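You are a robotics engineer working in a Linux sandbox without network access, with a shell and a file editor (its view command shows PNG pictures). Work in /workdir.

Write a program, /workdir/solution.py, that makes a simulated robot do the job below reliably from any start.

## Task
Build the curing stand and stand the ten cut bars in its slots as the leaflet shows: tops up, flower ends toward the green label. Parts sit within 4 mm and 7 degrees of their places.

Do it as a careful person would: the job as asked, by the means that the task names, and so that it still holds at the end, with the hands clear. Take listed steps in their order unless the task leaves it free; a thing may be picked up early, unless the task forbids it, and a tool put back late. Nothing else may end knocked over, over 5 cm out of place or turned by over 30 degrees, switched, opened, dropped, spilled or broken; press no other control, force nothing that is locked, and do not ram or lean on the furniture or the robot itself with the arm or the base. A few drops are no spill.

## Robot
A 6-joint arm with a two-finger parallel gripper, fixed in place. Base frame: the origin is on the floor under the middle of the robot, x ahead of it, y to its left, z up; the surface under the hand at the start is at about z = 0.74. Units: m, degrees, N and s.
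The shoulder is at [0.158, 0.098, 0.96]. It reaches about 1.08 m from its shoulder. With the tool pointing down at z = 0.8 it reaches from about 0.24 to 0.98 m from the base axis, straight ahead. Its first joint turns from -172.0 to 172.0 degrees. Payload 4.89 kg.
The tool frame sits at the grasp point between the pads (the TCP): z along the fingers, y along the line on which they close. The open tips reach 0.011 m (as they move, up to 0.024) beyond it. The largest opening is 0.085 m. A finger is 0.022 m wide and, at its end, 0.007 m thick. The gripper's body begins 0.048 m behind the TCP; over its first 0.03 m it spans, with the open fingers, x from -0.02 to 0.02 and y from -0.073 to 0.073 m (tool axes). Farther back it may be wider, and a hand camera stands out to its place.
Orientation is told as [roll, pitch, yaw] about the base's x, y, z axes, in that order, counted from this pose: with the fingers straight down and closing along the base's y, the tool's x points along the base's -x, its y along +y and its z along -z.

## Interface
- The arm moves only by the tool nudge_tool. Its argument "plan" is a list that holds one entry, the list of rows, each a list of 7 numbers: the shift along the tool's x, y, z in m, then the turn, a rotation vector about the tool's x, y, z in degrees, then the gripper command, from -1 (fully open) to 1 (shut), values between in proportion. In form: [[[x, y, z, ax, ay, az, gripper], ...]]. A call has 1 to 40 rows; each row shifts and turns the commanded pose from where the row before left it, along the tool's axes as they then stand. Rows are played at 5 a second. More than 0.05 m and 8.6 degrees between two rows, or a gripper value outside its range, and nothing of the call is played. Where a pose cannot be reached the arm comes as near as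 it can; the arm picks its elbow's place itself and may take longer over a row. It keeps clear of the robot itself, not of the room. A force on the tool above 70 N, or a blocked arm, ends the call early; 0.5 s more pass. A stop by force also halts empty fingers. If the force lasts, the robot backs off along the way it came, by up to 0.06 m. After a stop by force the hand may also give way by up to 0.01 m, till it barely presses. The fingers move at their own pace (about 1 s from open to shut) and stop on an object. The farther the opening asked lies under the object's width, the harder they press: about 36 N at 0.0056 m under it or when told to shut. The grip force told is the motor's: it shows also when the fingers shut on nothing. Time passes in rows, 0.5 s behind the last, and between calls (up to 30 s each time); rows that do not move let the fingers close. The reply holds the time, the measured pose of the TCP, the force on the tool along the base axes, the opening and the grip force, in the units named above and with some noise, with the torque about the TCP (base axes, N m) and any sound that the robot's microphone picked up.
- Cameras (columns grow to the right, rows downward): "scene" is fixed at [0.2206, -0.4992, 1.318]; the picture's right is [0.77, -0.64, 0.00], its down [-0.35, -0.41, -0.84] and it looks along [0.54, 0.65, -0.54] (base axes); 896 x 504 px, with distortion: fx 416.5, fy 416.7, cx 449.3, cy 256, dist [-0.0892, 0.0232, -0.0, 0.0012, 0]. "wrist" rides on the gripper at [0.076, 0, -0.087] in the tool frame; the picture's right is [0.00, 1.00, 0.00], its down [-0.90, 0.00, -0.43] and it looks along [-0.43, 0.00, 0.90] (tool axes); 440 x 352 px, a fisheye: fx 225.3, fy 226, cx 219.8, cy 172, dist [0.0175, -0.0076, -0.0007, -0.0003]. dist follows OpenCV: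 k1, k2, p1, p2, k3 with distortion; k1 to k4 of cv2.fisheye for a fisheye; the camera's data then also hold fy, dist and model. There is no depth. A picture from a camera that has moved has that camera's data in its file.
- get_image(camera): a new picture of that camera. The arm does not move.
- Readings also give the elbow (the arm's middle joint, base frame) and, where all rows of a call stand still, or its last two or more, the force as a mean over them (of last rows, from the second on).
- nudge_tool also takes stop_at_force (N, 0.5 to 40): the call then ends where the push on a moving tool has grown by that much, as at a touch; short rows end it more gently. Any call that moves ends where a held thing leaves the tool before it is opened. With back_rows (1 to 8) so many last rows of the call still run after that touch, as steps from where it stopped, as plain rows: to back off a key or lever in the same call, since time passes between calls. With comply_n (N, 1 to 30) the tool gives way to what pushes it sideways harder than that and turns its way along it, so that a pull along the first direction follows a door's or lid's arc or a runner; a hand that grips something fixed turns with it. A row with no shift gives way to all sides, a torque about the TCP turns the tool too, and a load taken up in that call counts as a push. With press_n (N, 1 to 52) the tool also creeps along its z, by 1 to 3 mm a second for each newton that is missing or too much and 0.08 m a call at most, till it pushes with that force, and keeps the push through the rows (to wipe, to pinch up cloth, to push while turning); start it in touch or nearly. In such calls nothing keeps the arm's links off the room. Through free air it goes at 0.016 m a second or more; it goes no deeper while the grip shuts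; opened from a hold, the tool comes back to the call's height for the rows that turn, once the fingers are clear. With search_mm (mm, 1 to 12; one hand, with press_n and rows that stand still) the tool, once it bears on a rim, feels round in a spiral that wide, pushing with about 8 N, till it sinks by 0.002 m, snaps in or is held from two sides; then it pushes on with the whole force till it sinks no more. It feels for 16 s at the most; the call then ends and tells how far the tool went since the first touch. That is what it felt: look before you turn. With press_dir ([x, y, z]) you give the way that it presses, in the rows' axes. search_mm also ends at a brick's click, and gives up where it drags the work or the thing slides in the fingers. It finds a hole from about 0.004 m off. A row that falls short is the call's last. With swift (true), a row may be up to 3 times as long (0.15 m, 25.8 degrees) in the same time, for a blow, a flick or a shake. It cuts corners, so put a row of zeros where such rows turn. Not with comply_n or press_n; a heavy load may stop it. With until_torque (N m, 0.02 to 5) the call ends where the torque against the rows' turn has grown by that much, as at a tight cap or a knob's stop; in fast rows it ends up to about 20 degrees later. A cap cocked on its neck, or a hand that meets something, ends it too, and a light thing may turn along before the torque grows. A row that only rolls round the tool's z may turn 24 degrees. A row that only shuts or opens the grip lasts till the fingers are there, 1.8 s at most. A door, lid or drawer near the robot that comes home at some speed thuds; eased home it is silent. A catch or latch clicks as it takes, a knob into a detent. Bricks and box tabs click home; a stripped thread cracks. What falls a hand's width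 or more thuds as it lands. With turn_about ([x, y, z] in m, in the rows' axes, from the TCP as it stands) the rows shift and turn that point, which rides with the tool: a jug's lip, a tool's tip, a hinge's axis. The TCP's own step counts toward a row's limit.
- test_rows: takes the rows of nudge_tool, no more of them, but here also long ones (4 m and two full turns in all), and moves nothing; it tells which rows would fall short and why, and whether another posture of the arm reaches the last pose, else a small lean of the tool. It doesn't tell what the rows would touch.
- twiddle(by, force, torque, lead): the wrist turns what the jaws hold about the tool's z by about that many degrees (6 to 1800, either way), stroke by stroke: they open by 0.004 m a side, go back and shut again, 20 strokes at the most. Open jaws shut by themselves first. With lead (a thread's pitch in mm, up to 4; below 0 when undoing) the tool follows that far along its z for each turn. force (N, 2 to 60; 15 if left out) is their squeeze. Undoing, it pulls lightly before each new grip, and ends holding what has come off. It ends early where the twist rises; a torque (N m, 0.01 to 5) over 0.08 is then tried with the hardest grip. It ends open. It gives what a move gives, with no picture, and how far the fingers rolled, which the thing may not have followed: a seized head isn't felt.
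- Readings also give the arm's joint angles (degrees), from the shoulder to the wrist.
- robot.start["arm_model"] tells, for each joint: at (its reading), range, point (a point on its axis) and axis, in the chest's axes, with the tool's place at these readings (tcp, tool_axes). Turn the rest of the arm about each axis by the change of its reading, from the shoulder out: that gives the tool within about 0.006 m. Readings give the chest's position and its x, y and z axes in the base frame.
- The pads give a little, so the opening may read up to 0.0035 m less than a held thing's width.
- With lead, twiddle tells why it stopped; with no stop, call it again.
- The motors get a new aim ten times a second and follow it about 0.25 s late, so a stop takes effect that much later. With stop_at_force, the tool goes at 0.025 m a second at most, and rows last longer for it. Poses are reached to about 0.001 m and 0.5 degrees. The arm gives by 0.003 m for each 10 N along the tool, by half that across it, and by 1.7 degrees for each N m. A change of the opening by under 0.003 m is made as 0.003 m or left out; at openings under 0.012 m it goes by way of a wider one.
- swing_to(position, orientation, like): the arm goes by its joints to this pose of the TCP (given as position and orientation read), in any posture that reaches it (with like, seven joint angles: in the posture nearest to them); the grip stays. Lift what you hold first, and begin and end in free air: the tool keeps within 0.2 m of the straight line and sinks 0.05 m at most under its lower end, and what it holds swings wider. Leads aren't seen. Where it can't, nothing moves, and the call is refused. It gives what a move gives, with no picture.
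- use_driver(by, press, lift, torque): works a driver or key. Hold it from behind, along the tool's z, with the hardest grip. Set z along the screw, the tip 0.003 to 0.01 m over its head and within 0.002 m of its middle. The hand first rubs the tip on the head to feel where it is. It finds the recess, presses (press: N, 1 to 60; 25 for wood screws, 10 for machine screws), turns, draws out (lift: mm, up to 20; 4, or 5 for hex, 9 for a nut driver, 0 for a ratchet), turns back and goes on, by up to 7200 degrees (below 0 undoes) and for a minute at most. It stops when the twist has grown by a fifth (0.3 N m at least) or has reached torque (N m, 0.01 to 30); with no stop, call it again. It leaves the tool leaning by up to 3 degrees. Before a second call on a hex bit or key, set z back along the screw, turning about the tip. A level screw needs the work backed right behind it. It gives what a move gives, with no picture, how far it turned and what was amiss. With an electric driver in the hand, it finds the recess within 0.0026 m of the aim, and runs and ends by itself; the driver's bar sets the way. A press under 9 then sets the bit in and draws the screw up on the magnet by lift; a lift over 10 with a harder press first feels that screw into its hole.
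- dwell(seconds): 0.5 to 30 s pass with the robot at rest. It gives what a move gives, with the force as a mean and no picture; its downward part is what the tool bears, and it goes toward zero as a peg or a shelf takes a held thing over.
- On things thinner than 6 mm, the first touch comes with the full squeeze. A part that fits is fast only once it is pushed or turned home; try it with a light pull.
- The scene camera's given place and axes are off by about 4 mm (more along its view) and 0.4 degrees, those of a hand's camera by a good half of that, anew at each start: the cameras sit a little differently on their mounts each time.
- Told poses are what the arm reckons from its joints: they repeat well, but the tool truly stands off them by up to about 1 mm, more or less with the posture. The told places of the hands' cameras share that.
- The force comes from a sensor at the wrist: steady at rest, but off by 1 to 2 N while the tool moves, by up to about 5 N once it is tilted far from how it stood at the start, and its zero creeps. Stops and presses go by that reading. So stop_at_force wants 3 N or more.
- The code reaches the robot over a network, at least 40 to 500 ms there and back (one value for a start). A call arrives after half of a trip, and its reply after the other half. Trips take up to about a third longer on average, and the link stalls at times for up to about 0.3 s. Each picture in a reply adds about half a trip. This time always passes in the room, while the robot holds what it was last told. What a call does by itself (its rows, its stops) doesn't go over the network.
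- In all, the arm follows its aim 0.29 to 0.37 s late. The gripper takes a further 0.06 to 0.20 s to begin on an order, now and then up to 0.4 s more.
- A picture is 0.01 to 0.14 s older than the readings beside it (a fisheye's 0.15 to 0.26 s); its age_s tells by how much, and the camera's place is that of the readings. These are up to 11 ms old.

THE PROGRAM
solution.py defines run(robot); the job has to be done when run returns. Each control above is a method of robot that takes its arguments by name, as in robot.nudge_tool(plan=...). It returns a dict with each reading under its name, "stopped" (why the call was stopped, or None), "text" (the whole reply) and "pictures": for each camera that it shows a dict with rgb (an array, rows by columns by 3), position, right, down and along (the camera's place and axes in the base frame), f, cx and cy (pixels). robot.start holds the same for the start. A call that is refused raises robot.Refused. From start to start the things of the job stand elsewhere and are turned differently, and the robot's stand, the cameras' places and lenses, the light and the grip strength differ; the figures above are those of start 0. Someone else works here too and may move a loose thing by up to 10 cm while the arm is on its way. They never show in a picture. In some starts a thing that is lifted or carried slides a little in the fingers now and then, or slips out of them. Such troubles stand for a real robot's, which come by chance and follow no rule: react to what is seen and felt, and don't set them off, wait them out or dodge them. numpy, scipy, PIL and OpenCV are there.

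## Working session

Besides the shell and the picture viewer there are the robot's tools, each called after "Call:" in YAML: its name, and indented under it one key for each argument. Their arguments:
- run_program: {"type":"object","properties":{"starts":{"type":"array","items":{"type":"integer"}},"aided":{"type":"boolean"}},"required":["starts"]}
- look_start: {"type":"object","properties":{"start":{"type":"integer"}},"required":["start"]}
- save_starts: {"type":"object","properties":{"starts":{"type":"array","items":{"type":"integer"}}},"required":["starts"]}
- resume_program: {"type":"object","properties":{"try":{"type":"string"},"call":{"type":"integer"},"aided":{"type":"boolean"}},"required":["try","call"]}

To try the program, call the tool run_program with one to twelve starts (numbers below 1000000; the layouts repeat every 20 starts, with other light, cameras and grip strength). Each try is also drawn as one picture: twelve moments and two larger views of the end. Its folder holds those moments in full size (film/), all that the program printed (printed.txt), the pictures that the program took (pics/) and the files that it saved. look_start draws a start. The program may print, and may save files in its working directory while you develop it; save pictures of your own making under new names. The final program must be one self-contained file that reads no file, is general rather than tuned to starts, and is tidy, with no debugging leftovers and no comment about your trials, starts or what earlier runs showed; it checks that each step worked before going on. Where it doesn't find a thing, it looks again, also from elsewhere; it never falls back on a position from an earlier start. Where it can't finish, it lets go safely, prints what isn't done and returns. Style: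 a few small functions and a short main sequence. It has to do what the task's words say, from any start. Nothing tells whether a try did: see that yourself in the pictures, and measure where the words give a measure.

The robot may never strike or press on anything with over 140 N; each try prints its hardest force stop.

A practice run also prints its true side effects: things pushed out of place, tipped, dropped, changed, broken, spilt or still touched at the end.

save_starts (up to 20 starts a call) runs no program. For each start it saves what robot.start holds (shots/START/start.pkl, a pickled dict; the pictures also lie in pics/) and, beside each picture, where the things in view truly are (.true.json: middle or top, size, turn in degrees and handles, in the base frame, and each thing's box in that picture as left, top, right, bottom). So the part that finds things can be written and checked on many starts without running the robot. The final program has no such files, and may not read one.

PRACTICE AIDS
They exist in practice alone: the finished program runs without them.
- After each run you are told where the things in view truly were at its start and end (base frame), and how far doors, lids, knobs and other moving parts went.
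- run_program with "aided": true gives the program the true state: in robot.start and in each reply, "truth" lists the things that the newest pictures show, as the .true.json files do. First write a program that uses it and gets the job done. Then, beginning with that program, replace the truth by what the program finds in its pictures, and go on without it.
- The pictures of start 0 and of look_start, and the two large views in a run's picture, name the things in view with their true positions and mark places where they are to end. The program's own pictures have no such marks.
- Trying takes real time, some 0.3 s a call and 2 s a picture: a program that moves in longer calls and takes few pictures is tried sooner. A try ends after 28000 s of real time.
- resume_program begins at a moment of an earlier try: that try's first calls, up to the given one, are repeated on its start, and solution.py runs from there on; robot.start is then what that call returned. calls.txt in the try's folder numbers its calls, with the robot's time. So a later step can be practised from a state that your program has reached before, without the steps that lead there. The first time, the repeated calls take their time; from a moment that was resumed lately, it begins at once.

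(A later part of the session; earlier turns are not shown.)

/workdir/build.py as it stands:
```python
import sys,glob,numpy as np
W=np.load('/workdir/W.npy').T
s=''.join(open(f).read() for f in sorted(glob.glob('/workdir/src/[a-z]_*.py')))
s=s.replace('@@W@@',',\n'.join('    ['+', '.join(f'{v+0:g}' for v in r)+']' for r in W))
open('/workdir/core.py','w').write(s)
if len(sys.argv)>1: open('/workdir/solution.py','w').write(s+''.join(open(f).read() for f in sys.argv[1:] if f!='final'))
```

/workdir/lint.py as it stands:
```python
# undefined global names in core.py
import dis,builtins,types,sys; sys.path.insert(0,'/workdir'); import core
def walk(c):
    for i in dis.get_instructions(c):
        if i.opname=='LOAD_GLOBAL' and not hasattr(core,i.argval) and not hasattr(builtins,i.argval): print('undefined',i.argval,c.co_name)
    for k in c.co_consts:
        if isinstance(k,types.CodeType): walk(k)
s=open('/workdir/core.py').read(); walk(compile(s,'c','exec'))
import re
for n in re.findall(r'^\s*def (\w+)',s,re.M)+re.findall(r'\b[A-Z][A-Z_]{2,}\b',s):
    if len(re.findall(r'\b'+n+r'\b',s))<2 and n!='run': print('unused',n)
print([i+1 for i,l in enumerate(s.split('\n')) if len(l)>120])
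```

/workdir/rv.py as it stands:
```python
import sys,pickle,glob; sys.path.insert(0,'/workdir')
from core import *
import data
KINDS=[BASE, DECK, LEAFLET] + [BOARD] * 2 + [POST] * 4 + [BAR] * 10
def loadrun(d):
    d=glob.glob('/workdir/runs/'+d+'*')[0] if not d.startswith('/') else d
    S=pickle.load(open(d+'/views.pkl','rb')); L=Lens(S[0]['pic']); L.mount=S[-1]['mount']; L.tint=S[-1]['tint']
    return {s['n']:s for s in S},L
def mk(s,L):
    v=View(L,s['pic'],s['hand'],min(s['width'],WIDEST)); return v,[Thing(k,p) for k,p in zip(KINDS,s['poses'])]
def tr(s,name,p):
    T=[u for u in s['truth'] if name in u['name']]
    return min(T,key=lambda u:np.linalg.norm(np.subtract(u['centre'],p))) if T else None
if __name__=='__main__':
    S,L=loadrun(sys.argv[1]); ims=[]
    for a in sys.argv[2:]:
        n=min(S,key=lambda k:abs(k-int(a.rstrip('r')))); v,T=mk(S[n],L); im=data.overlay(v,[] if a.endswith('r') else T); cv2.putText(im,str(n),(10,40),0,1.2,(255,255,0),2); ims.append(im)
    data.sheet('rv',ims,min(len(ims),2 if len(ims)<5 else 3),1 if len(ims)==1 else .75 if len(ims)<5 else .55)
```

```bash
cd /workdir && cat src/c_vision.py && cat trk.py
```

```text
# ---------------------------------------------------------------- seeing

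# One row for each colour: softmax weights on all pair products of 1 and the colour features.
COLOUR_WEIGHTS = np.array([
@@W@@], np.float32)
# Cream gets the benefit of the doubt, as it looks like wood in dull light.
FAVOUR = np.float32([0, 0, 3, 0, 0, 0, 0])
# The least chance of each colour where the glare is over its limit.
BLOWN_OUT, GLARE_LIMIT = np.float32([[0.5, 0.45, 0.7, 0.5, 0, 0, 0.9], [0.9, 0.9, 0.9, 0.3, 1, 1, 0.9]])


def colour_features(rgb):
    """Redness, yellowness, brightness and glare of each pixel."""
    smooth = cv2.GaussianBlur(rgb.astype(np.float32), (0, 0), 0.7)
    r, g, b = np.moveaxis(np.log(smooth + 6), -1, 0)
    glare = np.clip((smooth - 243) / 11, 0, 1).mean(-1)
    return np.stack([r - g, g - b, g - np.percentile(g[:200], 75), glare], -1)


def mat_tint(images):
    """The colour cast, read off the table's mat, which is the least red thing in view."""
    pixels = np.concatenate([colour_features(rgb)[:200].reshape(-1, 4) for rgb in images])
    pixels = pixels[(pixels[:, 2] > -0.8) & (pixels[:, 3] == 0)]
    return np.median(pixels[pixels[:, 0] < np.percentile(pixels[:, 0], 10) + 0.025], axis=0) * np.float32([1, 1, 0, 0])


def colour_maps(rgb, tint):
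    """For each colour a map that runs from -1 (surely not) to 1 (surely so)."""
    features = np.dstack([np.ones(rgb.shape[:2], np.float32), colour_features(rgb) - tint])
    first, second = np.triu_indices(5)
    chances = softmax(features[..., first] * features[..., second] @ COLOUR_WEIGHTS.T, axis=-1)
    chances = (1 + FAVOUR) * chances / (1 + FAVOUR * chances)
    chances = np.maximum(chances, BLOWN_OUT * (features[..., 4:] > GLARE_LIMIT))
    return np.array([cv2.GaussianBlur(2 * chance - 1, (0, 0), 0.8) for chance in np.moveaxis(chances, -1, 0)])


class Lens:
    """The wrist camera's fisheye, its colour cast and its error of mounting."""

    def __init__(self, picture):
        self.focal, self.centre = np.float32([picture["f"], picture["fy"]]), np.float32([picture["cx"], picture["cy"]])
        self.bend = np.float32([*picture["dist"][::-1], 1])
        self.height, self.width = picture["rgb"].shape[:2]
        self.mount, self.tint = np.eye(4), None
        flat = (mesh(range(0, self.height, 2), range(0, self.width, 2))[:, ::-1] + 0.5 - self.centre) / self.focal
        angle = radius = np.linalg.norm(flat, axis=1, keepdims=True)
        for _ in range(6):
            angle = radius / np.polyval(self.bend, angle ** 2)
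        self.rays = np.float32(np.c_[flat / radius * np.sin(angle), np.cos(angle)])
        inside = (radius < 1.04).reshape(self.height // 2, -1)
        self.inside = np.pad(inside[2:-2, 2:-2], 2).ravel()

    def project(self, points):
        radius = np.sqrt(points[..., :1] ** 2 + points[..., 1:2] ** 2) + 1e-9
        angle = np.arctan2(radius, points[..., 2:])
        return points[..., :2] * (angle * np.polyval(self.bend, angle ** 2) / radius) * self.focal + self.centre

    def trace(self, pose, boxes):
        """The distance along each ray to boxes that have this pose in the camera's frame."""
        depth = np.full(len(self.rays), 9, np.float32)
        eye, axes = inverse(pose)[:3, 3], np.float32(pose[:3, :3])
        for corners in np.float32(boxes - eye):
            middle = corners.mean(0)
            slack = middle @ middle - ((corners[1] - middle) ** 2).sum()
            near = np.flatnonzero(self.rays @ (axes @ middle) > (np.sqrt(slack) if slack > 0 else -9))
            low, high = corners[..., None] / (axes.T @ self.rays[near].T + 1e-9)
            enter, leave = np.minimum(low, high).max(0), np.maximum(low, high).min(0)
            depth[near] = np.minimum(depth[near], np.where((0 < enter) & (enter < leave), enter, 9))
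        return depth


class View:
    """One picture, with what is known to stand in front of the thing looked for."""

    def __init__(self, lens, picture, hand, opening):
        self.lens, self.rgb = lens, picture["rgb"]
        self.told = frame(picture["position"], np.array([picture[axis] for axis in ("right", "down", "along")]).T)
        fingers, body = hand_boxes(opening)
        self.hand = lens.inside * lens.trace(inverse(self.camera) @ hand, np.r_[fingers, body[:3]] + box(*[0.001] * 3))
        self.traces = {}

    @property
    def camera(self):
        return self.told @ self.lens.mount

    def maps(self):
        return np.concatenate(colour_maps(self.rgb, self.lens.tint))

    def focus(self, kind, others):
        """Hide what the others cover, and count little what shows another thing of the same kind."""
        self.depth, self.worth = self.hand, np.ones_like(self.hand)
        for other in others:
            key = other.pose.tobytes() + self.lens.mount.tobytes()
            if key not in self.traces:
                self.traces[key] = self.lens.trace(inverse(self.camera) @ other.pose, other.kind.boxes)
            self.depth = np.minimum(self.depth, self.traces[key])
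            if other.kind is kind:
                self.worth[self.traces[key] < 9] = 0.25

    def locate(self, points):
        """Pixels, their worth (0 where hidden) and the distances of points in the camera's frame."""
        pixels = np.clip(self.lens.project(points), 0, np.float32([self.lens.width - 1, self.lens.height - 1]))
        cell = (pixels / 2 + 0.25).astype(np.int32)
        cell = cell[..., 1] * (self.lens.width // 2) + cell[..., 0]
        distance = np.sqrt(np.einsum("...i,...i", points, points))
        return pixels, self.worth[cell] * (distance < self.depth[cell] + 0.002), distance

    def compare(self, poses, skin):
        """Pixel counts for a skin at each pose: agreeing less disagreeing, in sight, and in all."""
        poses = np.float32(inverse(self.camera) @ poses)
        pixels, worth, distance = self.locate(carry(poses, skin[:, :3]))
        eyes = -np.einsum("kij,ki->kj", poses[:, :3, :3], poses[:, :3, 3])
        facing = np.maximum(eyes @ skin[:, 3:6].T - (skin[:, :3] * skin[:, 3:6]).sum(1), 0)
        pixels[..., 1] += skin[:, 6] * self.lens.height
        area = facing * self.lens.focal.prod() / (distance * distance * distance)
        match = cv2.remap(self.maps, np.float32(pixels), None, cv2.INTER_LINEAR)
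        return (match * worth * area).sum(1), (worth * area).sum(1), area.sum(1) + 1e-6

    def vote(self, points, colour):
        """How surely each point shows the colour: 0 where it is hidden."""
        pixels, worth, _ = self.locate(np.float32(carry(inverse(self.camera), points)))
        u, v = np.moveaxis(np.rint(pixels).astype(int), -1, 0)
        return np.clip(self.maps[v + colour * self.lens.height, u], -np.ceil(worth), worth)

    def edges(self, plate, reach):
        """A plate's edges within reach pixels: their model points, pixels and normals, and how many should show."""
        pose, model = inverse(self.camera) @ plate.pose, plate.kind.edges
        points = carry(pose, model[:, :3])
        pixels, worth, distance = self.locate(points)
        onward = carry(pose, model[:, :3] + 1e-4 * np.cross(Z, model[:, 3:]))
        normals = unit(self.lens.project(onward) - self.lens.project(points))[:, ::-1] * (-1, 1)
        offsets = np.arange(-reach - 1, reach + 1.01, 0.1)
        lines = np.float32(pixels[:, None] + offsets[:, None] * normals[:, None])
        light = cv2.remap(cv2.GaussianBlur(np.float32(self.rgb[..., 0]), (0, 0), 0.7), lines, None, cv2.INTER_CUBIC)
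        drop = light[:, :-20] - light[:, 20:]
        best = (drop / (16 + offsets[10:-10] ** 2)).argmax(1)
        sight = unit(inverse(pose)[:3, 3] - model[:, :3])
        rays = model[:, None, :3] + np.linspace(0.002, 0.028, 14)[:, None] * sight[:, None]
        shown = (worth > 0) & (sight[:, 2] > 0.5) & (box_distance(rays, plate.kind.boxes).min(1) > 0.0008)
        found = shown & (drop.max(1) > 0.06 * light.max(1)) & (best > 0) & (best < drop.shape[1] - 1)
        return model[found, :3], lines[found, best[found] + 10], normals[found], shown.sum()


def box_distance(points, boxes):
    gaps = [np.abs(points - corners.mean(0)) - (corners[1] - corners[0]) / 2 for corners in boxes]
    return np.min([np.linalg.norm(np.maximum(gap, 0), axis=-1) + np.minimum(gap.max(-1), 0) for gap in gaps], axis=0)


def focus(views, kind, others):
    for view in views:
        view.focus(kind, others)


def evidence(kind, poses, views, samples=None):
    return np.stack([view.compare(poses, kind.skin[:samples]) for view in views], axis=1)


def judge(kind, pose, views):
    """Agreement from -1 to 1, how many whole views' worth is in sight, and how many views vouch for the pose."""
    net, shown, whole = evidence(kind, pose[None], views)[..., 0]
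    return net.sum() / max(shown.sum(), 1), (shown / whole).sum(), (net > 0.12 * whole).sum()


def climb(score, poses, spread, rounds, tries):
    """Improve each pose by random steps that shrink to a sixth of the spread."""
    for size in np.geomspace(1, 1 / 6, rounds):
        steps = RANDOM.normal(size=(len(poses), tries // 2, 6)) * spread * size
        steps = np.concatenate([steps, -steps], axis=1)
        values = score((poses[:, None] @ twist(steps)).reshape(-1, 4, 4)).reshape(len(poses), -1)
        poses = poses @ twist(np.take_along_axis(steps, np.argsort(-values)[:, :tries // 5, None], 1).mean(1))
    return poses


def spread_of(kind, distance, freedom):
    return distance * freedom * np.r_[1, 1, 3 if kind is POST else 1, [1.5 / kind.radius] * 3]


def overlap(kind, poses, others):
    """A penalty for each pose at which a thing would sink into the table or the others."""
    return -50 * np.minimum(clearance(carry(poses, kind.trunk), -0.001, others), 0) if others else 0


def fit(kind, pose, views, freedom=FREE, stiffness=0.0, step=0.002, others=()):
    """Refine a pose by colours, keeping it out of the others; stiffness holds it back where the views say little."""
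    pixels = evidence(kind, pose[None], views)[2].sum()

    def score(poses):
        distance, angle = apart(poses, pose)
        doubt = stiffness * np.hypot(distance / 0.001, angle / 2) + overlap(kind, poses, others)
        return evidence(kind, poses, views)[0].sum(0) - pixels * doubt

    return climb(score, pose[None], spread_of(kind, step, freedom), 16, 30)[0]


def fit_row(seats, views, others):
    """The bars seen in a row of slots. They are fitted together, as they may lean on each other."""
    row = {}
    for slot in [*range(len(seats))] * 4:
        row.pop(slot, None)
        poses, neighbours = seats[slot] @ slot_leans(), list(row.values())
        focus(views, BAR, others + neighbours)
        net, _, whole = evidence(BAR, poses, views).sum(1)
        scores = net / whole.mean() - overlap(BAR, poses, neighbours) / 2
        if scores.max() > 0.05:
            row[slot] = Thing(BAR, poses[scores.argmax()])
    return list(row.values())


def support(things, views, others):
    """How many more pixels speak for these things than against them."""
    total = 0
    for thing in things:
        focus(views, None, [other for other in others + things if other is not thing])
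        total += evidence(thing.kind, thing.pose[None], views)[0].sum()
    return total


def texture(rgb):
    """Fine detail, free of shading and of contrast."""
    light = np.log(np.float32(rgb).mean(-1) + 8)
    detail = cv2.GaussianBlur(light, (0, 0), 0.8) - cv2.GaussianBlur(light, (0, 0), 2)
    return detail / np.sqrt(cv2.GaussianBlur(detail ** 2, (0, 0), 3) + 0.001)


def track(kind, pose, before, after, freedom):
    """Follow a held thing from one view to a later one, in the camera's frame; a mere pixel's drift is ignored."""
    lens = before.lens
    depth = lens.trace(pose, kind.boxes - box(0.002, 0.002, 0))
    points = carry(inverse(pose), RANDOM.permutation((lens.rays * depth[:, None])[depth < before.hand])[:900])
    if len(points) < 30:
        return pose

    def pixels(poses):
        return np.float32(lens.project(carry(poses, points)))

    pattern = unit(cv2.remap(texture(before.rgb), pixels(pose[None]), None, cv2.INTER_LINEAR))[0]
    image = texture(after.rgb)

    def score(poses):
        distance, angle = apart(poses, pose)
        doubt = 0.02 * np.hypot(distance / 0.001, angle) ** 0.5 + 0.004 * angle
        return unit(cv2.remap(image, pixels(poses), None, cv2.INTER_LINEAR)) @ pattern - doubt

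    steps = RANDOM.uniform(-1, 1, (12000, 6)) * RANDOM.random((12000, 1)) ** 0.3
    poses = pose @ twist(steps * np.repeat([0.045, 0.3], 3) * freedom)
    poses = climb(score, np.r_[[pose], poses[np.argsort(-score(poses))[:8]]], spread_of(kind, 0.001, freedom), 20, 20)
    best = poses[score(poses).argmax()]
    return best if np.linalg.norm((pixels(best) - pixels(pose)).mean(0)) > 2 else pose


def guesses(kind, views, spot, reach, freedom, count=6000):
    """Random poses that put the kind's telling colour where the views agree on seeing it."""
    points = RANDOM.uniform((-reach, -reach, 0), (reach, reach, 0.23), (120000, 3)) + (*spot[:2], TABLE)
    votes = np.array([view.vote(points, kind.colour) for view in views])
    weights = np.maximum(np.minimum(votes, 2 * votes).sum(0) - 0.9, 0).astype(float) ** 2
    weights *= (points[:, 0] > 0.33) & (np.hypot(points[:, 0], points[:, 1]) < {LEAFLET: 2, POST: 1.16}.get(kind, 1.03))
    if not weights.any():
        return np.zeros((0, 4, 4))
    seeds = RANDOM.choice(points, count, p=weights / weights.sum())
    if freedom is LEVEL:
        poses = turn("z", RANDOM.uniform(-50, 50, count))
    else:
        tilts = RANDOM.normal(size=(count, 6)) * (0, 0, 0, 1, 1, 0) * RANDOM.choice([0, 0, 0.5], (count, 1))
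        poses = turn("z", RANDOM.uniform(-180, 180, count)) @ twist(tilts) @ RANDOM.choice(kind.rests, count)
    marks = RANDOM.choice(kind.skin[kind.skin[:, 6] == kind.colour, :3], (count, 1))
    poses[:, :3, 3] = seeds - carry(poses, marks)[:, 0]
    if freedom is LEVEL:
        poses[:, 2, 3] = TABLE + (kind is DECK) * RANDOM.choice([0, 0, DECK_HEIGHT], count)
    return poses


def search(kind, views, others, spot, reach, freedom):
    """The pose near a spot that the views support best and that no other thing takes up."""
    core = kind.boxes[0].mean(0) + mesh(*[(-0.25, 0, 0.25)] * 3) * np.ptp(kind.boxes[0], axis=0)
    poses = guesses(kind, views, spot, reach, freedom)
    for keep, samples, step in ((60, 120, 0.12), (8, 400, 0.06), (1, None, 0.03)):
        poses = poses[clearance(carry(poses, core), 0, others) > 0]
        if freedom is FREE:
            poses = poses[clearance(carry(poses, kind.shell[::1 + len(poses) // 400]), 0, others) < 0.008 + 0.1 * step]
        if not len(poses):
            return None

        def score(poses):
            net, _, whole = evidence(kind, poses, views, samples)
            return (net / whole).sum(0)

        best = poses[np.argsort(-score(poses))[:keep]]
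        poses = climb(score, best, spread_of(kind, step * kind.radius, freedom), 8, 16)
    return poses[0]


def align(plates, views, freedom=LEVEL, calibrate=False):
    """Fit plates, and the camera's mount if asked, to edges. Gives the share of edges that then match."""
    lens, starts = views[0].lens, [plate.pose for plate in plates]
    mount, scale = lens.mount, np.array([FREE * calibrate] + [freedom] * len(plates)) * np.repeat([0.001, 0.005], 3)

    def misfit(values, edges):
        changes = twist(values.reshape(-1, 6) * scale)
        lens.mount = mount @ changes[0]
        for plate, start, change in zip(plates, starts, changes[1:]):
            plate.pose = start @ change
        errors = [(lens.project(carry(inverse(view.camera) @ plate.pose, points)) - pixels) * normals
                  for view, plate, points, pixels, normals, _ in edges]
        return np.r_[np.concatenate(errors).sum(1), 0.2 * values]

    values = np.zeros(scale.size)
    for reach in (7, 4, 2):
        edges = [(view, plate, *view.edges(plate, reach)) for view in views for plate in plates]
        values = least_squares(misfit, values, loss="cauchy", f_scale=reach / 5, args=(edges,), max_nfev=30).x
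        matched = (np.abs(misfit(values, edges)[:-values.size]) < 1).sum()
    shown = sum(edge[-1] for edge in edges)
    return (matched + 0.35 * max(30 - shown, 0)) / max(shown, 30)


def clearance(points, radii, things):
    """The least gap between spheres and the table or the things, for each set of spheres."""
    gaps = points[..., 2] - TABLE
    (x, y, z), margin = np.moveaxis(points, -1, 0).copy(), np.max(radii) + 0.02
    for thing in things:
        corners = carry(thing.pose, thing.kind.corners)
        low, high = corners.min(0) - margin, corners.max(0) + margin
        near = (low[0] < x) & (x < high[0]) & (low[1] < y) & (y < high[1]) & (z < high[2])
        gaps[near] = np.minimum(gaps[near], box_distance(carry(inverse(thing.pose), points[near]), thing.kind.boxes))
    return (gaps - radii).min(-1)
from rv import *
K={k.name:k for k in KINDS}
def pairs(pat):
    for d in sorted(glob.glob('/workdir/runs/'+pat)):
        S,L=loadrun(d); ks=sorted(S)
        for i,k in enumerate(ks):
            if 'track' in S[k] and 'track' not in S[ks[i-1]]: yield d.split('/')[-1],S[ks[i-1]],S[k],L
def track2(kind, pose, before, after, freedom, s1=1., s2=2.5, eps=.02, prior=.005, ch=None, shrink=.002):
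    lens = before.lens
    depth = lens.trace(pose, kind.boxes - box(shrink,shrink,0))
    points = carry(inverse(pose), RANDOM.permutation((lens.rays * depth[:, None])[depth < before.hand])[:1200])
    def detail(rgb):
        light=np.log(np.float32(rgb).mean(-1)+8) if ch is None else np.log(np.float32(rgb[...,ch])+8)
        d=cv2.GaussianBlur(light,(0,0),s1)-cv2.GaussianBlur(light,(0,0),s2)
        return d/np.sqrt(cv2.GaussianBlur(d*d,(0,0),3)+eps**2)
    first, second = detail(before.rgb),detail(after.rgb)
    def pattern(image, poses):
        return unit(cv2.remap(image, np.float32(lens.project(carry(poses, points))), None, cv2.INTER_LINEAR))
    ref=pattern(first, pose[None])[0]
    def score(poses):
        distance, angle = apart(poses, pose)
        return pattern(second, poses)@ref - prior * np.hypot(distance / 0.001, angle)
    poses = pose @ twist(RANDOM.normal(size=(1500, 6)) * RANDOM.random((1500, 1)) * spread_of(kind, 0.005, freedom))
    r=climb(score, poses[[score(poses).argmax()]], spread_of(kind, 0.0008, freedom), 30, 40)
    return r[0],score(pose[None])[0],score(r)[0]
def fmt(d): return '%.1f,%.1f,%.1f'%(d[0,3]*1e3,d[2,3]*1e3,Rotation.from_matrix(d[:3,:3]).as_rotvec(degrees=True)[1])
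if __name__=='__main__':
  for name,a,b,L in pairs(sys.argv[1]):
    kn,pose,f=b['track']; va,vb=mk(a,L)[0],mk(b,L)[0]; print(name[-7:],b['n'],kn,end=' ')
    for kw in (dict(),dict(eps=.06),dict(s1=.7,s2=1.8),dict(ch=2),dict(prior=.001)):
        r,s0,s1=track2(K[kn],pose,va,vb,f,**kw); print('| %-14s %.2f %.2f'%(fmt(inverse(pose)@r),s0,s1),end='')
    print()
```

```bash
cd /workdir && cat src/a_base.py src/d_plan.py; cat ci.py
```

```text
"""Build the curing stand and stand the ten soap bars in it.

The wrist camera fits shape and colour models of the parts; a planner picks
grasps and routes that clear them; every step is checked by sight and feel.
Poses are 4 x 4 matrices in the base frame, in metres and degrees.
"""
import collections
import contextlib
import functools
import itertools

import cv2
import numpy as np
from scipy.optimize import least_squares
from scipy.spatial.transform import Rotation
from scipy.special import softmax

TABLE = 0.74
WIDEST, NEARLY_SHUT = 0.085, 0.002
SHOULDER = np.array([0.06, 0.0, 0.96])
UPPER_ARM, FOREARM, WRIST_SIDE, WRIST_LINK, HAND_LENGTH = 0.425, 0.392, 0.134, 0.1, 0.242
X, Y, Z = np.eye(3)
RANDOM = np.random.default_rng(0)


class Trouble(Exception):
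    """A step did not go as expected."""


# ---------------------------------------------------------------- geometry

def frame(position=(0, 0, 0), axes=np.eye(3)):
    position, axes = np.asarray(position), np.asarray(axes)
    pose = np.zeros(np.broadcast_shapes(position.shape[:-1], axes.shape[:-2]) + (4, 4))
    pose[..., :3, :3], pose[..., :3, 3], pose[..., 3, 3] = axes, position, 1
    return pose


def mesh(*values):
    """All combinations of the values, as rows."""
    return np.stack(np.meshgrid(*values, indexing="ij"), -1).reshape(-1, len(values))


def turn(order, *degrees):
    """All combinations of turns about the named fixed axes."""
    return frame(axes=Rotation.from_euler(order, mesh(*degrees), degrees=True).as_matrix()).squeeze()


def twist(step):
    """The pose for a shift and a rotation vector in radians."""
    axes = Rotation.from_rotvec(step[..., 3:].reshape(-1, 3)).as_matrix()
    return frame(step[..., :3], axes.reshape(step.shape[:-1] + (3, 3)))


def raised(pose, height):
    return frame((0, 0, height)) @ pose


def carry(pose, points):
    return points @ pose[..., :3, :3].swapaxes(-1, -2) + pose[..., None, :3, 3]


def unit(vectors):
    return vectors / np.linalg.norm(vectors, axis=-1, keepdims=True)


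def apart(a, b):
    """Distance and angle between poses."""
    cosine = ((a[..., :3, :3] * b[..., :3, :3]).sum((-1, -2)) - 1) / 2
    return np.linalg.norm(a[..., :3, 3] - b[..., :3, 3], axis=-1), np.degrees(np.arccos(np.clip(cosine, -1, 1)))


inverse = np.linalg.inv
DOWN = turn("y", 180)


# ---------------------------------------------------------------- the arm

def wrist_axes(position, along):
    """The axes of the first two wrist joints for a tool position and direction."""
    x, y, _ = np.moveaxis(position - HAND_LENGTH * along - SHOULDER, -1, 0)
    swing = np.arctan2(y, x) - np.arcsin(np.minimum(WRIST_SIDE / np.hypot(x, y), 1))
    side = np.stack([-np.sin(swing), np.cos(swing), 0 * swing], -1)
    return side, unit(np.cross(along, side))


def last_joint(pose):
    out = wrist_axes(pose[..., :3, 3], pose[..., :3, 2])[1]
    return np.arctan2((out * pose[..., :3, 1]).sum(-1), -(out * pose[..., :3, 0]).sum(-1))


def posture(poses, spare=0.0):
    """Whether the arm reaches each pose with some length to spare, and points along its wrist and forearm."""
    position, along = poses[..., :3, 3], poses[..., :3, 2]
    side, out = wrist_axes(position, along)
    wrist = position - HAND_LENGTH * along
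    bend = wrist - WRIST_LINK * out
    end = bend - WRIST_SIDE * side
    ahead, span = np.cross(side, Z), np.linalg.norm(end - SHOULDER, axis=-1)
    opposite = np.arccos(np.clip((UPPER_ARM ** 2 + span ** 2 - FOREARM ** 2) / (2 * UPPER_ARM * span), -1, 1))
    rise = np.arctan2(end[..., 2] - SHOULDER[2], ((end - SHOULDER) * ahead).sum(-1)) + opposite
    forearm = unit(end - SHOULDER - UPPER_ARM * (np.cos(rise)[..., None] * ahead + np.sin(rise)[..., None] * Z))
    reached = (0.22 < span) & (span < UPPER_ARM + FOREARM - 0.004 - spare) & (position[..., 0] > 0.3)
    reached &= (along[..., 2] < -0.2) & (np.abs((along * side).sum(-1)) < 0.87)
    reached &= np.abs(last_joint(poses)) < np.radians(171 - 500 * spare)
    return reached, np.stack([wrist, bend, (bend + end) / 2, end, end - 0.08 * forearm, end - 0.16 * forearm], -2)


def between(a, b, step):
    """Poses on the straight way from a to b, with the last joint inside its range."""
    for count in itertools.count(int(apart(a, b)[0] / step) + 2):
        position = np.linspace(a[:3, 3], b[:3, 3], count)
        along = unit(np.linspace(a[:3, 2], b[:3, 2], count))
        roll = np.linspace(last_joint(a), last_joint(b), count)[:, None]
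        out = wrist_axes(position, along)[1]
        x = -out * np.cos(roll) - np.cross(along, out) * np.sin(roll)
        way = frame(position, np.stack([x, np.cross(along, x), along], -1))
        if apart(way[:-1], way[1:])[1].max() < 8.4:
            return way[1:]


class Arm:
    """The robot's arm, with the pose that it was told (aim) and the pose that it reads (pose)."""

    def __init__(self, robot):
        self.robot, self.opening = robot, WIDEST
        self.note(robot.start)
        self.aim = self.pose

    def note(self, reply):
        self.pose = frame(reply["position"]) @ turn("xyz", *reply["orientation"]) @ DOWN
        self.width = reply["grip_width"]

    def play(self, rows, **options):
        grip = 1 - 2 * self.opening / WIDEST
        try:
            reply = self.robot.nudge_tool(plan=[[[*map(float, row), grip] for row in rows]], **options)
        except self.robot.Refused as refusal:
            raise Trouble(f"the move was refused: {refusal}") from refusal
        self.note(reply)
        return reply["stopped"]

    def holding(self):
        return self.opening == 0 and self.width > 0.006

    def grip(self, opening):
        if opening != self.opening:
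            self.opening = float(opening)
            self.play(np.zeros((1, 6)))

    def move(self, *goals, step=0.035, touch=None):
        """Go through the goals. With touch, stop at that force and tell whether it was felt."""
        way = [self.aim]
        for goal in goals:
            if len(goals) == 1 or not np.allclose(goal, way[-1], atol=1e-4):
                way += [*between(way[-1], goal, step)] + [goal] * (not touch)
        way = np.array(way + way[-1:] * (not touch))
        steps = inverse(way[:-1]) @ way[1:]
        rows = np.c_[steps[:, :3, 3], Rotation.from_matrix(steps[:, :3, :3]).as_rotvec(degrees=True)]
        for first in range(0, len(rows), 40):
            stopped = self.play(rows[first:first + 40], **({"stop_at_force": touch} if touch else {}))
            if stopped:
                break
        distance, angle = apart(self.pose, way[-1])
        self.aim = between(self.pose, way[-1], 1)[0] if distance < 0.0012 and angle < 0.6 else self.pose
        if stopped and "as was asked" in stopped:
            self.aim = frame(self.pose[:3, 3], way[-1, :3, :3])
            return True
        if stopped or distance > 0.01:
            self.aim = self.pose
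            raise Trouble(stopped or "the arm fell short of its goal")
        if self.opening == 0 and not self.holding():
            raise Trouble("the hand is empty")
        return False


# ---------------------------------------------------------------- planning

HOVER, POISE = 0.06, 0.04
LIFTS = (0, 0.015, 0.035, 0.06, 0.09, 0.125, 0.165, 0.21, 0.26)
Grip = collections.namedtuple("Grip", "width opening grasps costs")
Plan = collections.namedtuple("Plan", "cost grip start grasp goal")


@functools.cache
def hand_spheres(opening):
    fingers, body = hand_boxes(opening)
    fingers, body = shell(fingers, 0.012), shell(body, 0.022)
    return np.r_[fingers, body], np.r_[np.full(len(fingers), 0.001), np.full(len(body), 0.005)]


def cargo(kind, grasp, hand):
    """A held part's points in the tool's frame, also as they would be after sliding down a little."""
    points = carry(inverse(grasp), kind.shell)
    return np.r_[points, points - (0.006 if kind is DECK else 0.018) * hand[2, :3]]


def room(poses, opening, things, load=None, spare=0.0):
    """The gap that hand, arm and load keep to everything at each pose; negative where it is out of reach."""
    points, radii = hand_spheres(opening)
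    if load is not None:
        points, radii = np.r_[points, load], np.r_[radii, np.full(len(load), 0.004)]
    reached, links = posture(poses, spare)
    gaps = np.where(reached, clearance(links, 0.066, things), -1)
    todo = np.flatnonzero(gaps > 0)
    for part in np.array_split(todo, len(todo) // 200 + 1):
        gaps[part] = clearance(carry(poses[part], points), radii, things)
    return gaps


def route(start, goal, opening, things, load=None):
    """The lowest clear way between two poses, as waypoints, or None. An empty hand may leave at a slant."""
    def exits(pose, slant):
        poses = frame(np.outer(LIFTS, unit(Z + slant * np.cross(pose[:3, 1], Z)))) @ pose
        gaps = room(poses, opening, things, load)
        return poses[(gaps > 0.006) & (np.minimum.accumulate(gaps) > min(gaps[0], 0) - 0.003)]

    ends = exits(goal, 0)
    for slant in (0, -0.5, 0.5, -2, 2) if load is None else (0,):
        arches = itertools.product(exits(start, slant), ends, (0, 0.05, 0.12))
        for a, b, arch in sorted(arches, key=lambda way: way[0][2, 3] + way[1][2, 3] + 3 * way[2])[:120]:
            way = between(a, b, 0.012)
            top = frame((-arch / 2, 0, arch)) @ way[len(way) // 2]
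            if arch:
                way = np.r_[between(a, top, 0.012), between(top, b, 0.012)]
            if all(room(part, opening, things, load).min() > 0.006 for part in (way[::5], way)):
                return [a, top, b, goal] if arch else [a, b, goal]
    return None


def make_grip(kind, width, opening, bites, turns):
    """Tool poses, in a thing's frame, that have the pads on one of the bites and the hand clear of the thing."""
    grasps = (frame(bites)[:, None] @ turns @ frame((0, 0, 0.012 - tip_reach(width)))).reshape(-1, 4, 4)
    costs = 10 * np.repeat(np.linalg.norm(bites, axis=1), len(turns))
    clear = box_distance(carry(grasps, hand_spheres(opening)[0]), kind.boxes).min(1) > 0.0025
    return Grip(width, opening, grasps[clear], costs[clear])


@functools.cache
def grips(kind):
    """The ways to hold a kind of part, and the turns that leave it looking the same."""
    def all_round(step):
        return turn("zy", [0, 180], range(0, 360, step))

    if kind is DECK:
        return [make_grip(kind, 0.062, 0.078, [(0, 0, 0.024)], turn("y", [180, 172]))], turn("z", [0, 180])
    if kind is POST:
        bites = [mesh(0, 0, (0.024, 0.042))]
        bites += [mesh((-depth, depth), 0, (0, 0.02, 0.036, 0.05)) for depth in (0.007, 0.01, 0.0135)]
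        return ([make_grip(kind, 0.016, opening, some, turn("y", range(90, 271, 15)))
                 for some in bites for opening in (0.032, 0.022)], turn("xz", [0, 180], range(0, 360, 15)))
    faces = [(x, 0, z) for x in (-0.021, 0.021) for z in (0.013, -0.005, -0.022)] + [(0, 0, 0.02), (0, 0, -0.022)]
    depths = (-0.009, -0.004, 0.004, 0.009)
    ends = mesh(0, depths, (0.012, -0.005, -0.022))
    crest, shoulders = mesh(-0.003, depths, -0.001), mesh((-0.029, 0.029), depths, -0.005)
    return ([make_grip(kind, 0.025, opening, faces, all_round(5)) for opening in (0.04, 0.032)]
            + [make_grip(kind, 0.078, WIDEST, ends, turn("z", 90) @ all_round(10)),
               make_grip(kind, 0.074, WIDEST, crest, turn("x", 90) @ all_round(10)),
               make_grip(kind, 0.067, WIDEST, shoulders, turn("x", 90) @ all_round(10))], np.eye(4)[None])


def release_opening(grip):
    return min(grip.width + 0.008, grip.opening)


def backed(poses, distance):
    """Tool poses moved upward, but not along the line on which the fingers close."""
    closing = poses[..., :3, 1]
    return frame(distance * unit(1.001 * Z - closing * closing[..., 2:])) @ poses


def strain(poses, width, opening, things, lifts):
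    """How awkward it is to come down to each pose and work the fingers there; infinite where it can't be done."""
    flat = poses.reshape(-1, 4, 4)
    gaps = np.full(len(flat), 0.005)
    for lift, fingers in [(0, opening), (0, width)] + [(lift, opening) for lift in lifts]:
        clear = gaps > 0
        gaps[clear] = np.minimum(gaps[clear], room(backed(flat[clear], lift), fingers, things, spare=0.008))
    cost = 1 + flat[:, 2, 2] + np.abs(flat[:, 2, 1]) + (last_joint(flat) / 3) ** 2 + 300 * (0.005 - gaps)
    return np.where(gaps > 0, cost, np.inf).reshape(poses.shape[:-2])


def plans(thing, goals, things, variety):
    """Ways to take a thing and set it down at one of the goals in a single grasp; easy ones first, or varied."""
    all_grips, twins = grips(thing.kind)
    starts, ends = thing.pose @ twins, (goals[:, None] @ twins).reshape(-1, 4, 4)
    for grip in sorted(all_grips, key=lambda _: RANDOM.random()) if variety > 0.5 else all_grips:
        taking = strain(starts @ grip.grasps[:, None], grip.width, grip.opening, things, (HOVER / 2, HOVER))
        taking += grip.costs[:, None] + variety * RANDOM.random(taking.shape)
        usable = np.flatnonzero(np.isfinite(taking.min(1)))
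        usable = usable[::1 + len(usable) * len(ends) // 6000]
        setting = strain(ends @ grip.grasps[usable, None], grip.width, release_opening(grip), things, (POISE,))
        found = [Plan(take.min() + put.min(), grip, starts[take.argmin()], grasp, ends[put.argmin()])
                 for grasp, take, put in zip(grip.grasps[usable], taking[usable], setting) if np.isfinite(put.min())]
        yield from sorted(found, key=lambda plan: plan.cost)[:12:2]
# ci.py RUN call.. : pictures by call number -> v/pv.png
from replay import *
d=glob.glob('/workdir/runs/*'+sys.argv[1])[-1]; b=RB(d.split('/')[-1])
calls=[int(l.split()[0]) for l in open(d+'/calls.txt') if 'get_image' in l]; M=dict(zip(calls,b.order[1:])); ims=[]
for a in sys.argv[2:]:
    c=int(a); c=calls[c] if c<0 else c; v=b.view(M[c]); im=data.overlay(v,[]); cv2.putText(im,str(c),(10,40),0,1.2,(255,255,0),2); ims.append(im); print(c,M[c],np.int32(v.tool[:3,3]*1e3),np.round(v.tool[:3,2],2),'j6 %.0f'%np.degrees(last_joint(v.tool)))
data.sheet('pv',ims,min(len(ims),2 if len(ims)<5 else 3),.6 if len(ims)<5 else .5)
```

```bash
cd /workdir && ./py ci.py 033_start13 328 330 370 && python3 build.py final && ./py lint.py; wc -l solution.py; tail -5 solution.py
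```

```text
328 370 [635 225 797] [ 0.64  0.31 -0.71] j6 -18
330 372 [710 -72 974] [-0.71  0.01 -0.71] j6 -10
370 414 [635 226 837] [ 0.64  0.31 -0.71] j6 -17
unused TCP
unused INTER_CUBIC
[]
1304 solution.py
            print(f"Looking again: {trouble}")
            setbacks += 1
            if setbacks == 6:
                break
    print("Not done: " + ", ".join(undone) if undone else "The stand is built and holds all ten bars.")
```

View /workdir/v/pv.png

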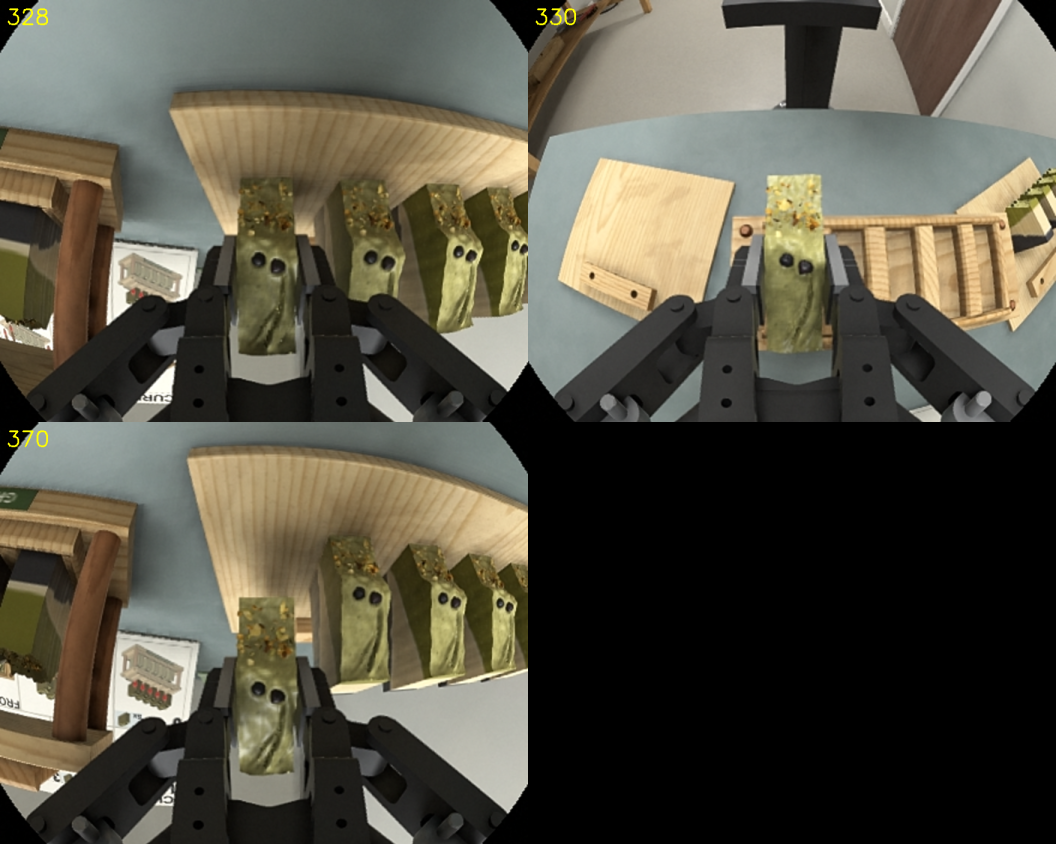

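```bash
cd /workdir && cp solution.py final_v4.py && grep -nE "truth|open\(|pickle|_LOG|MOVED" solution.py; echo checked
```

```text
checked
```

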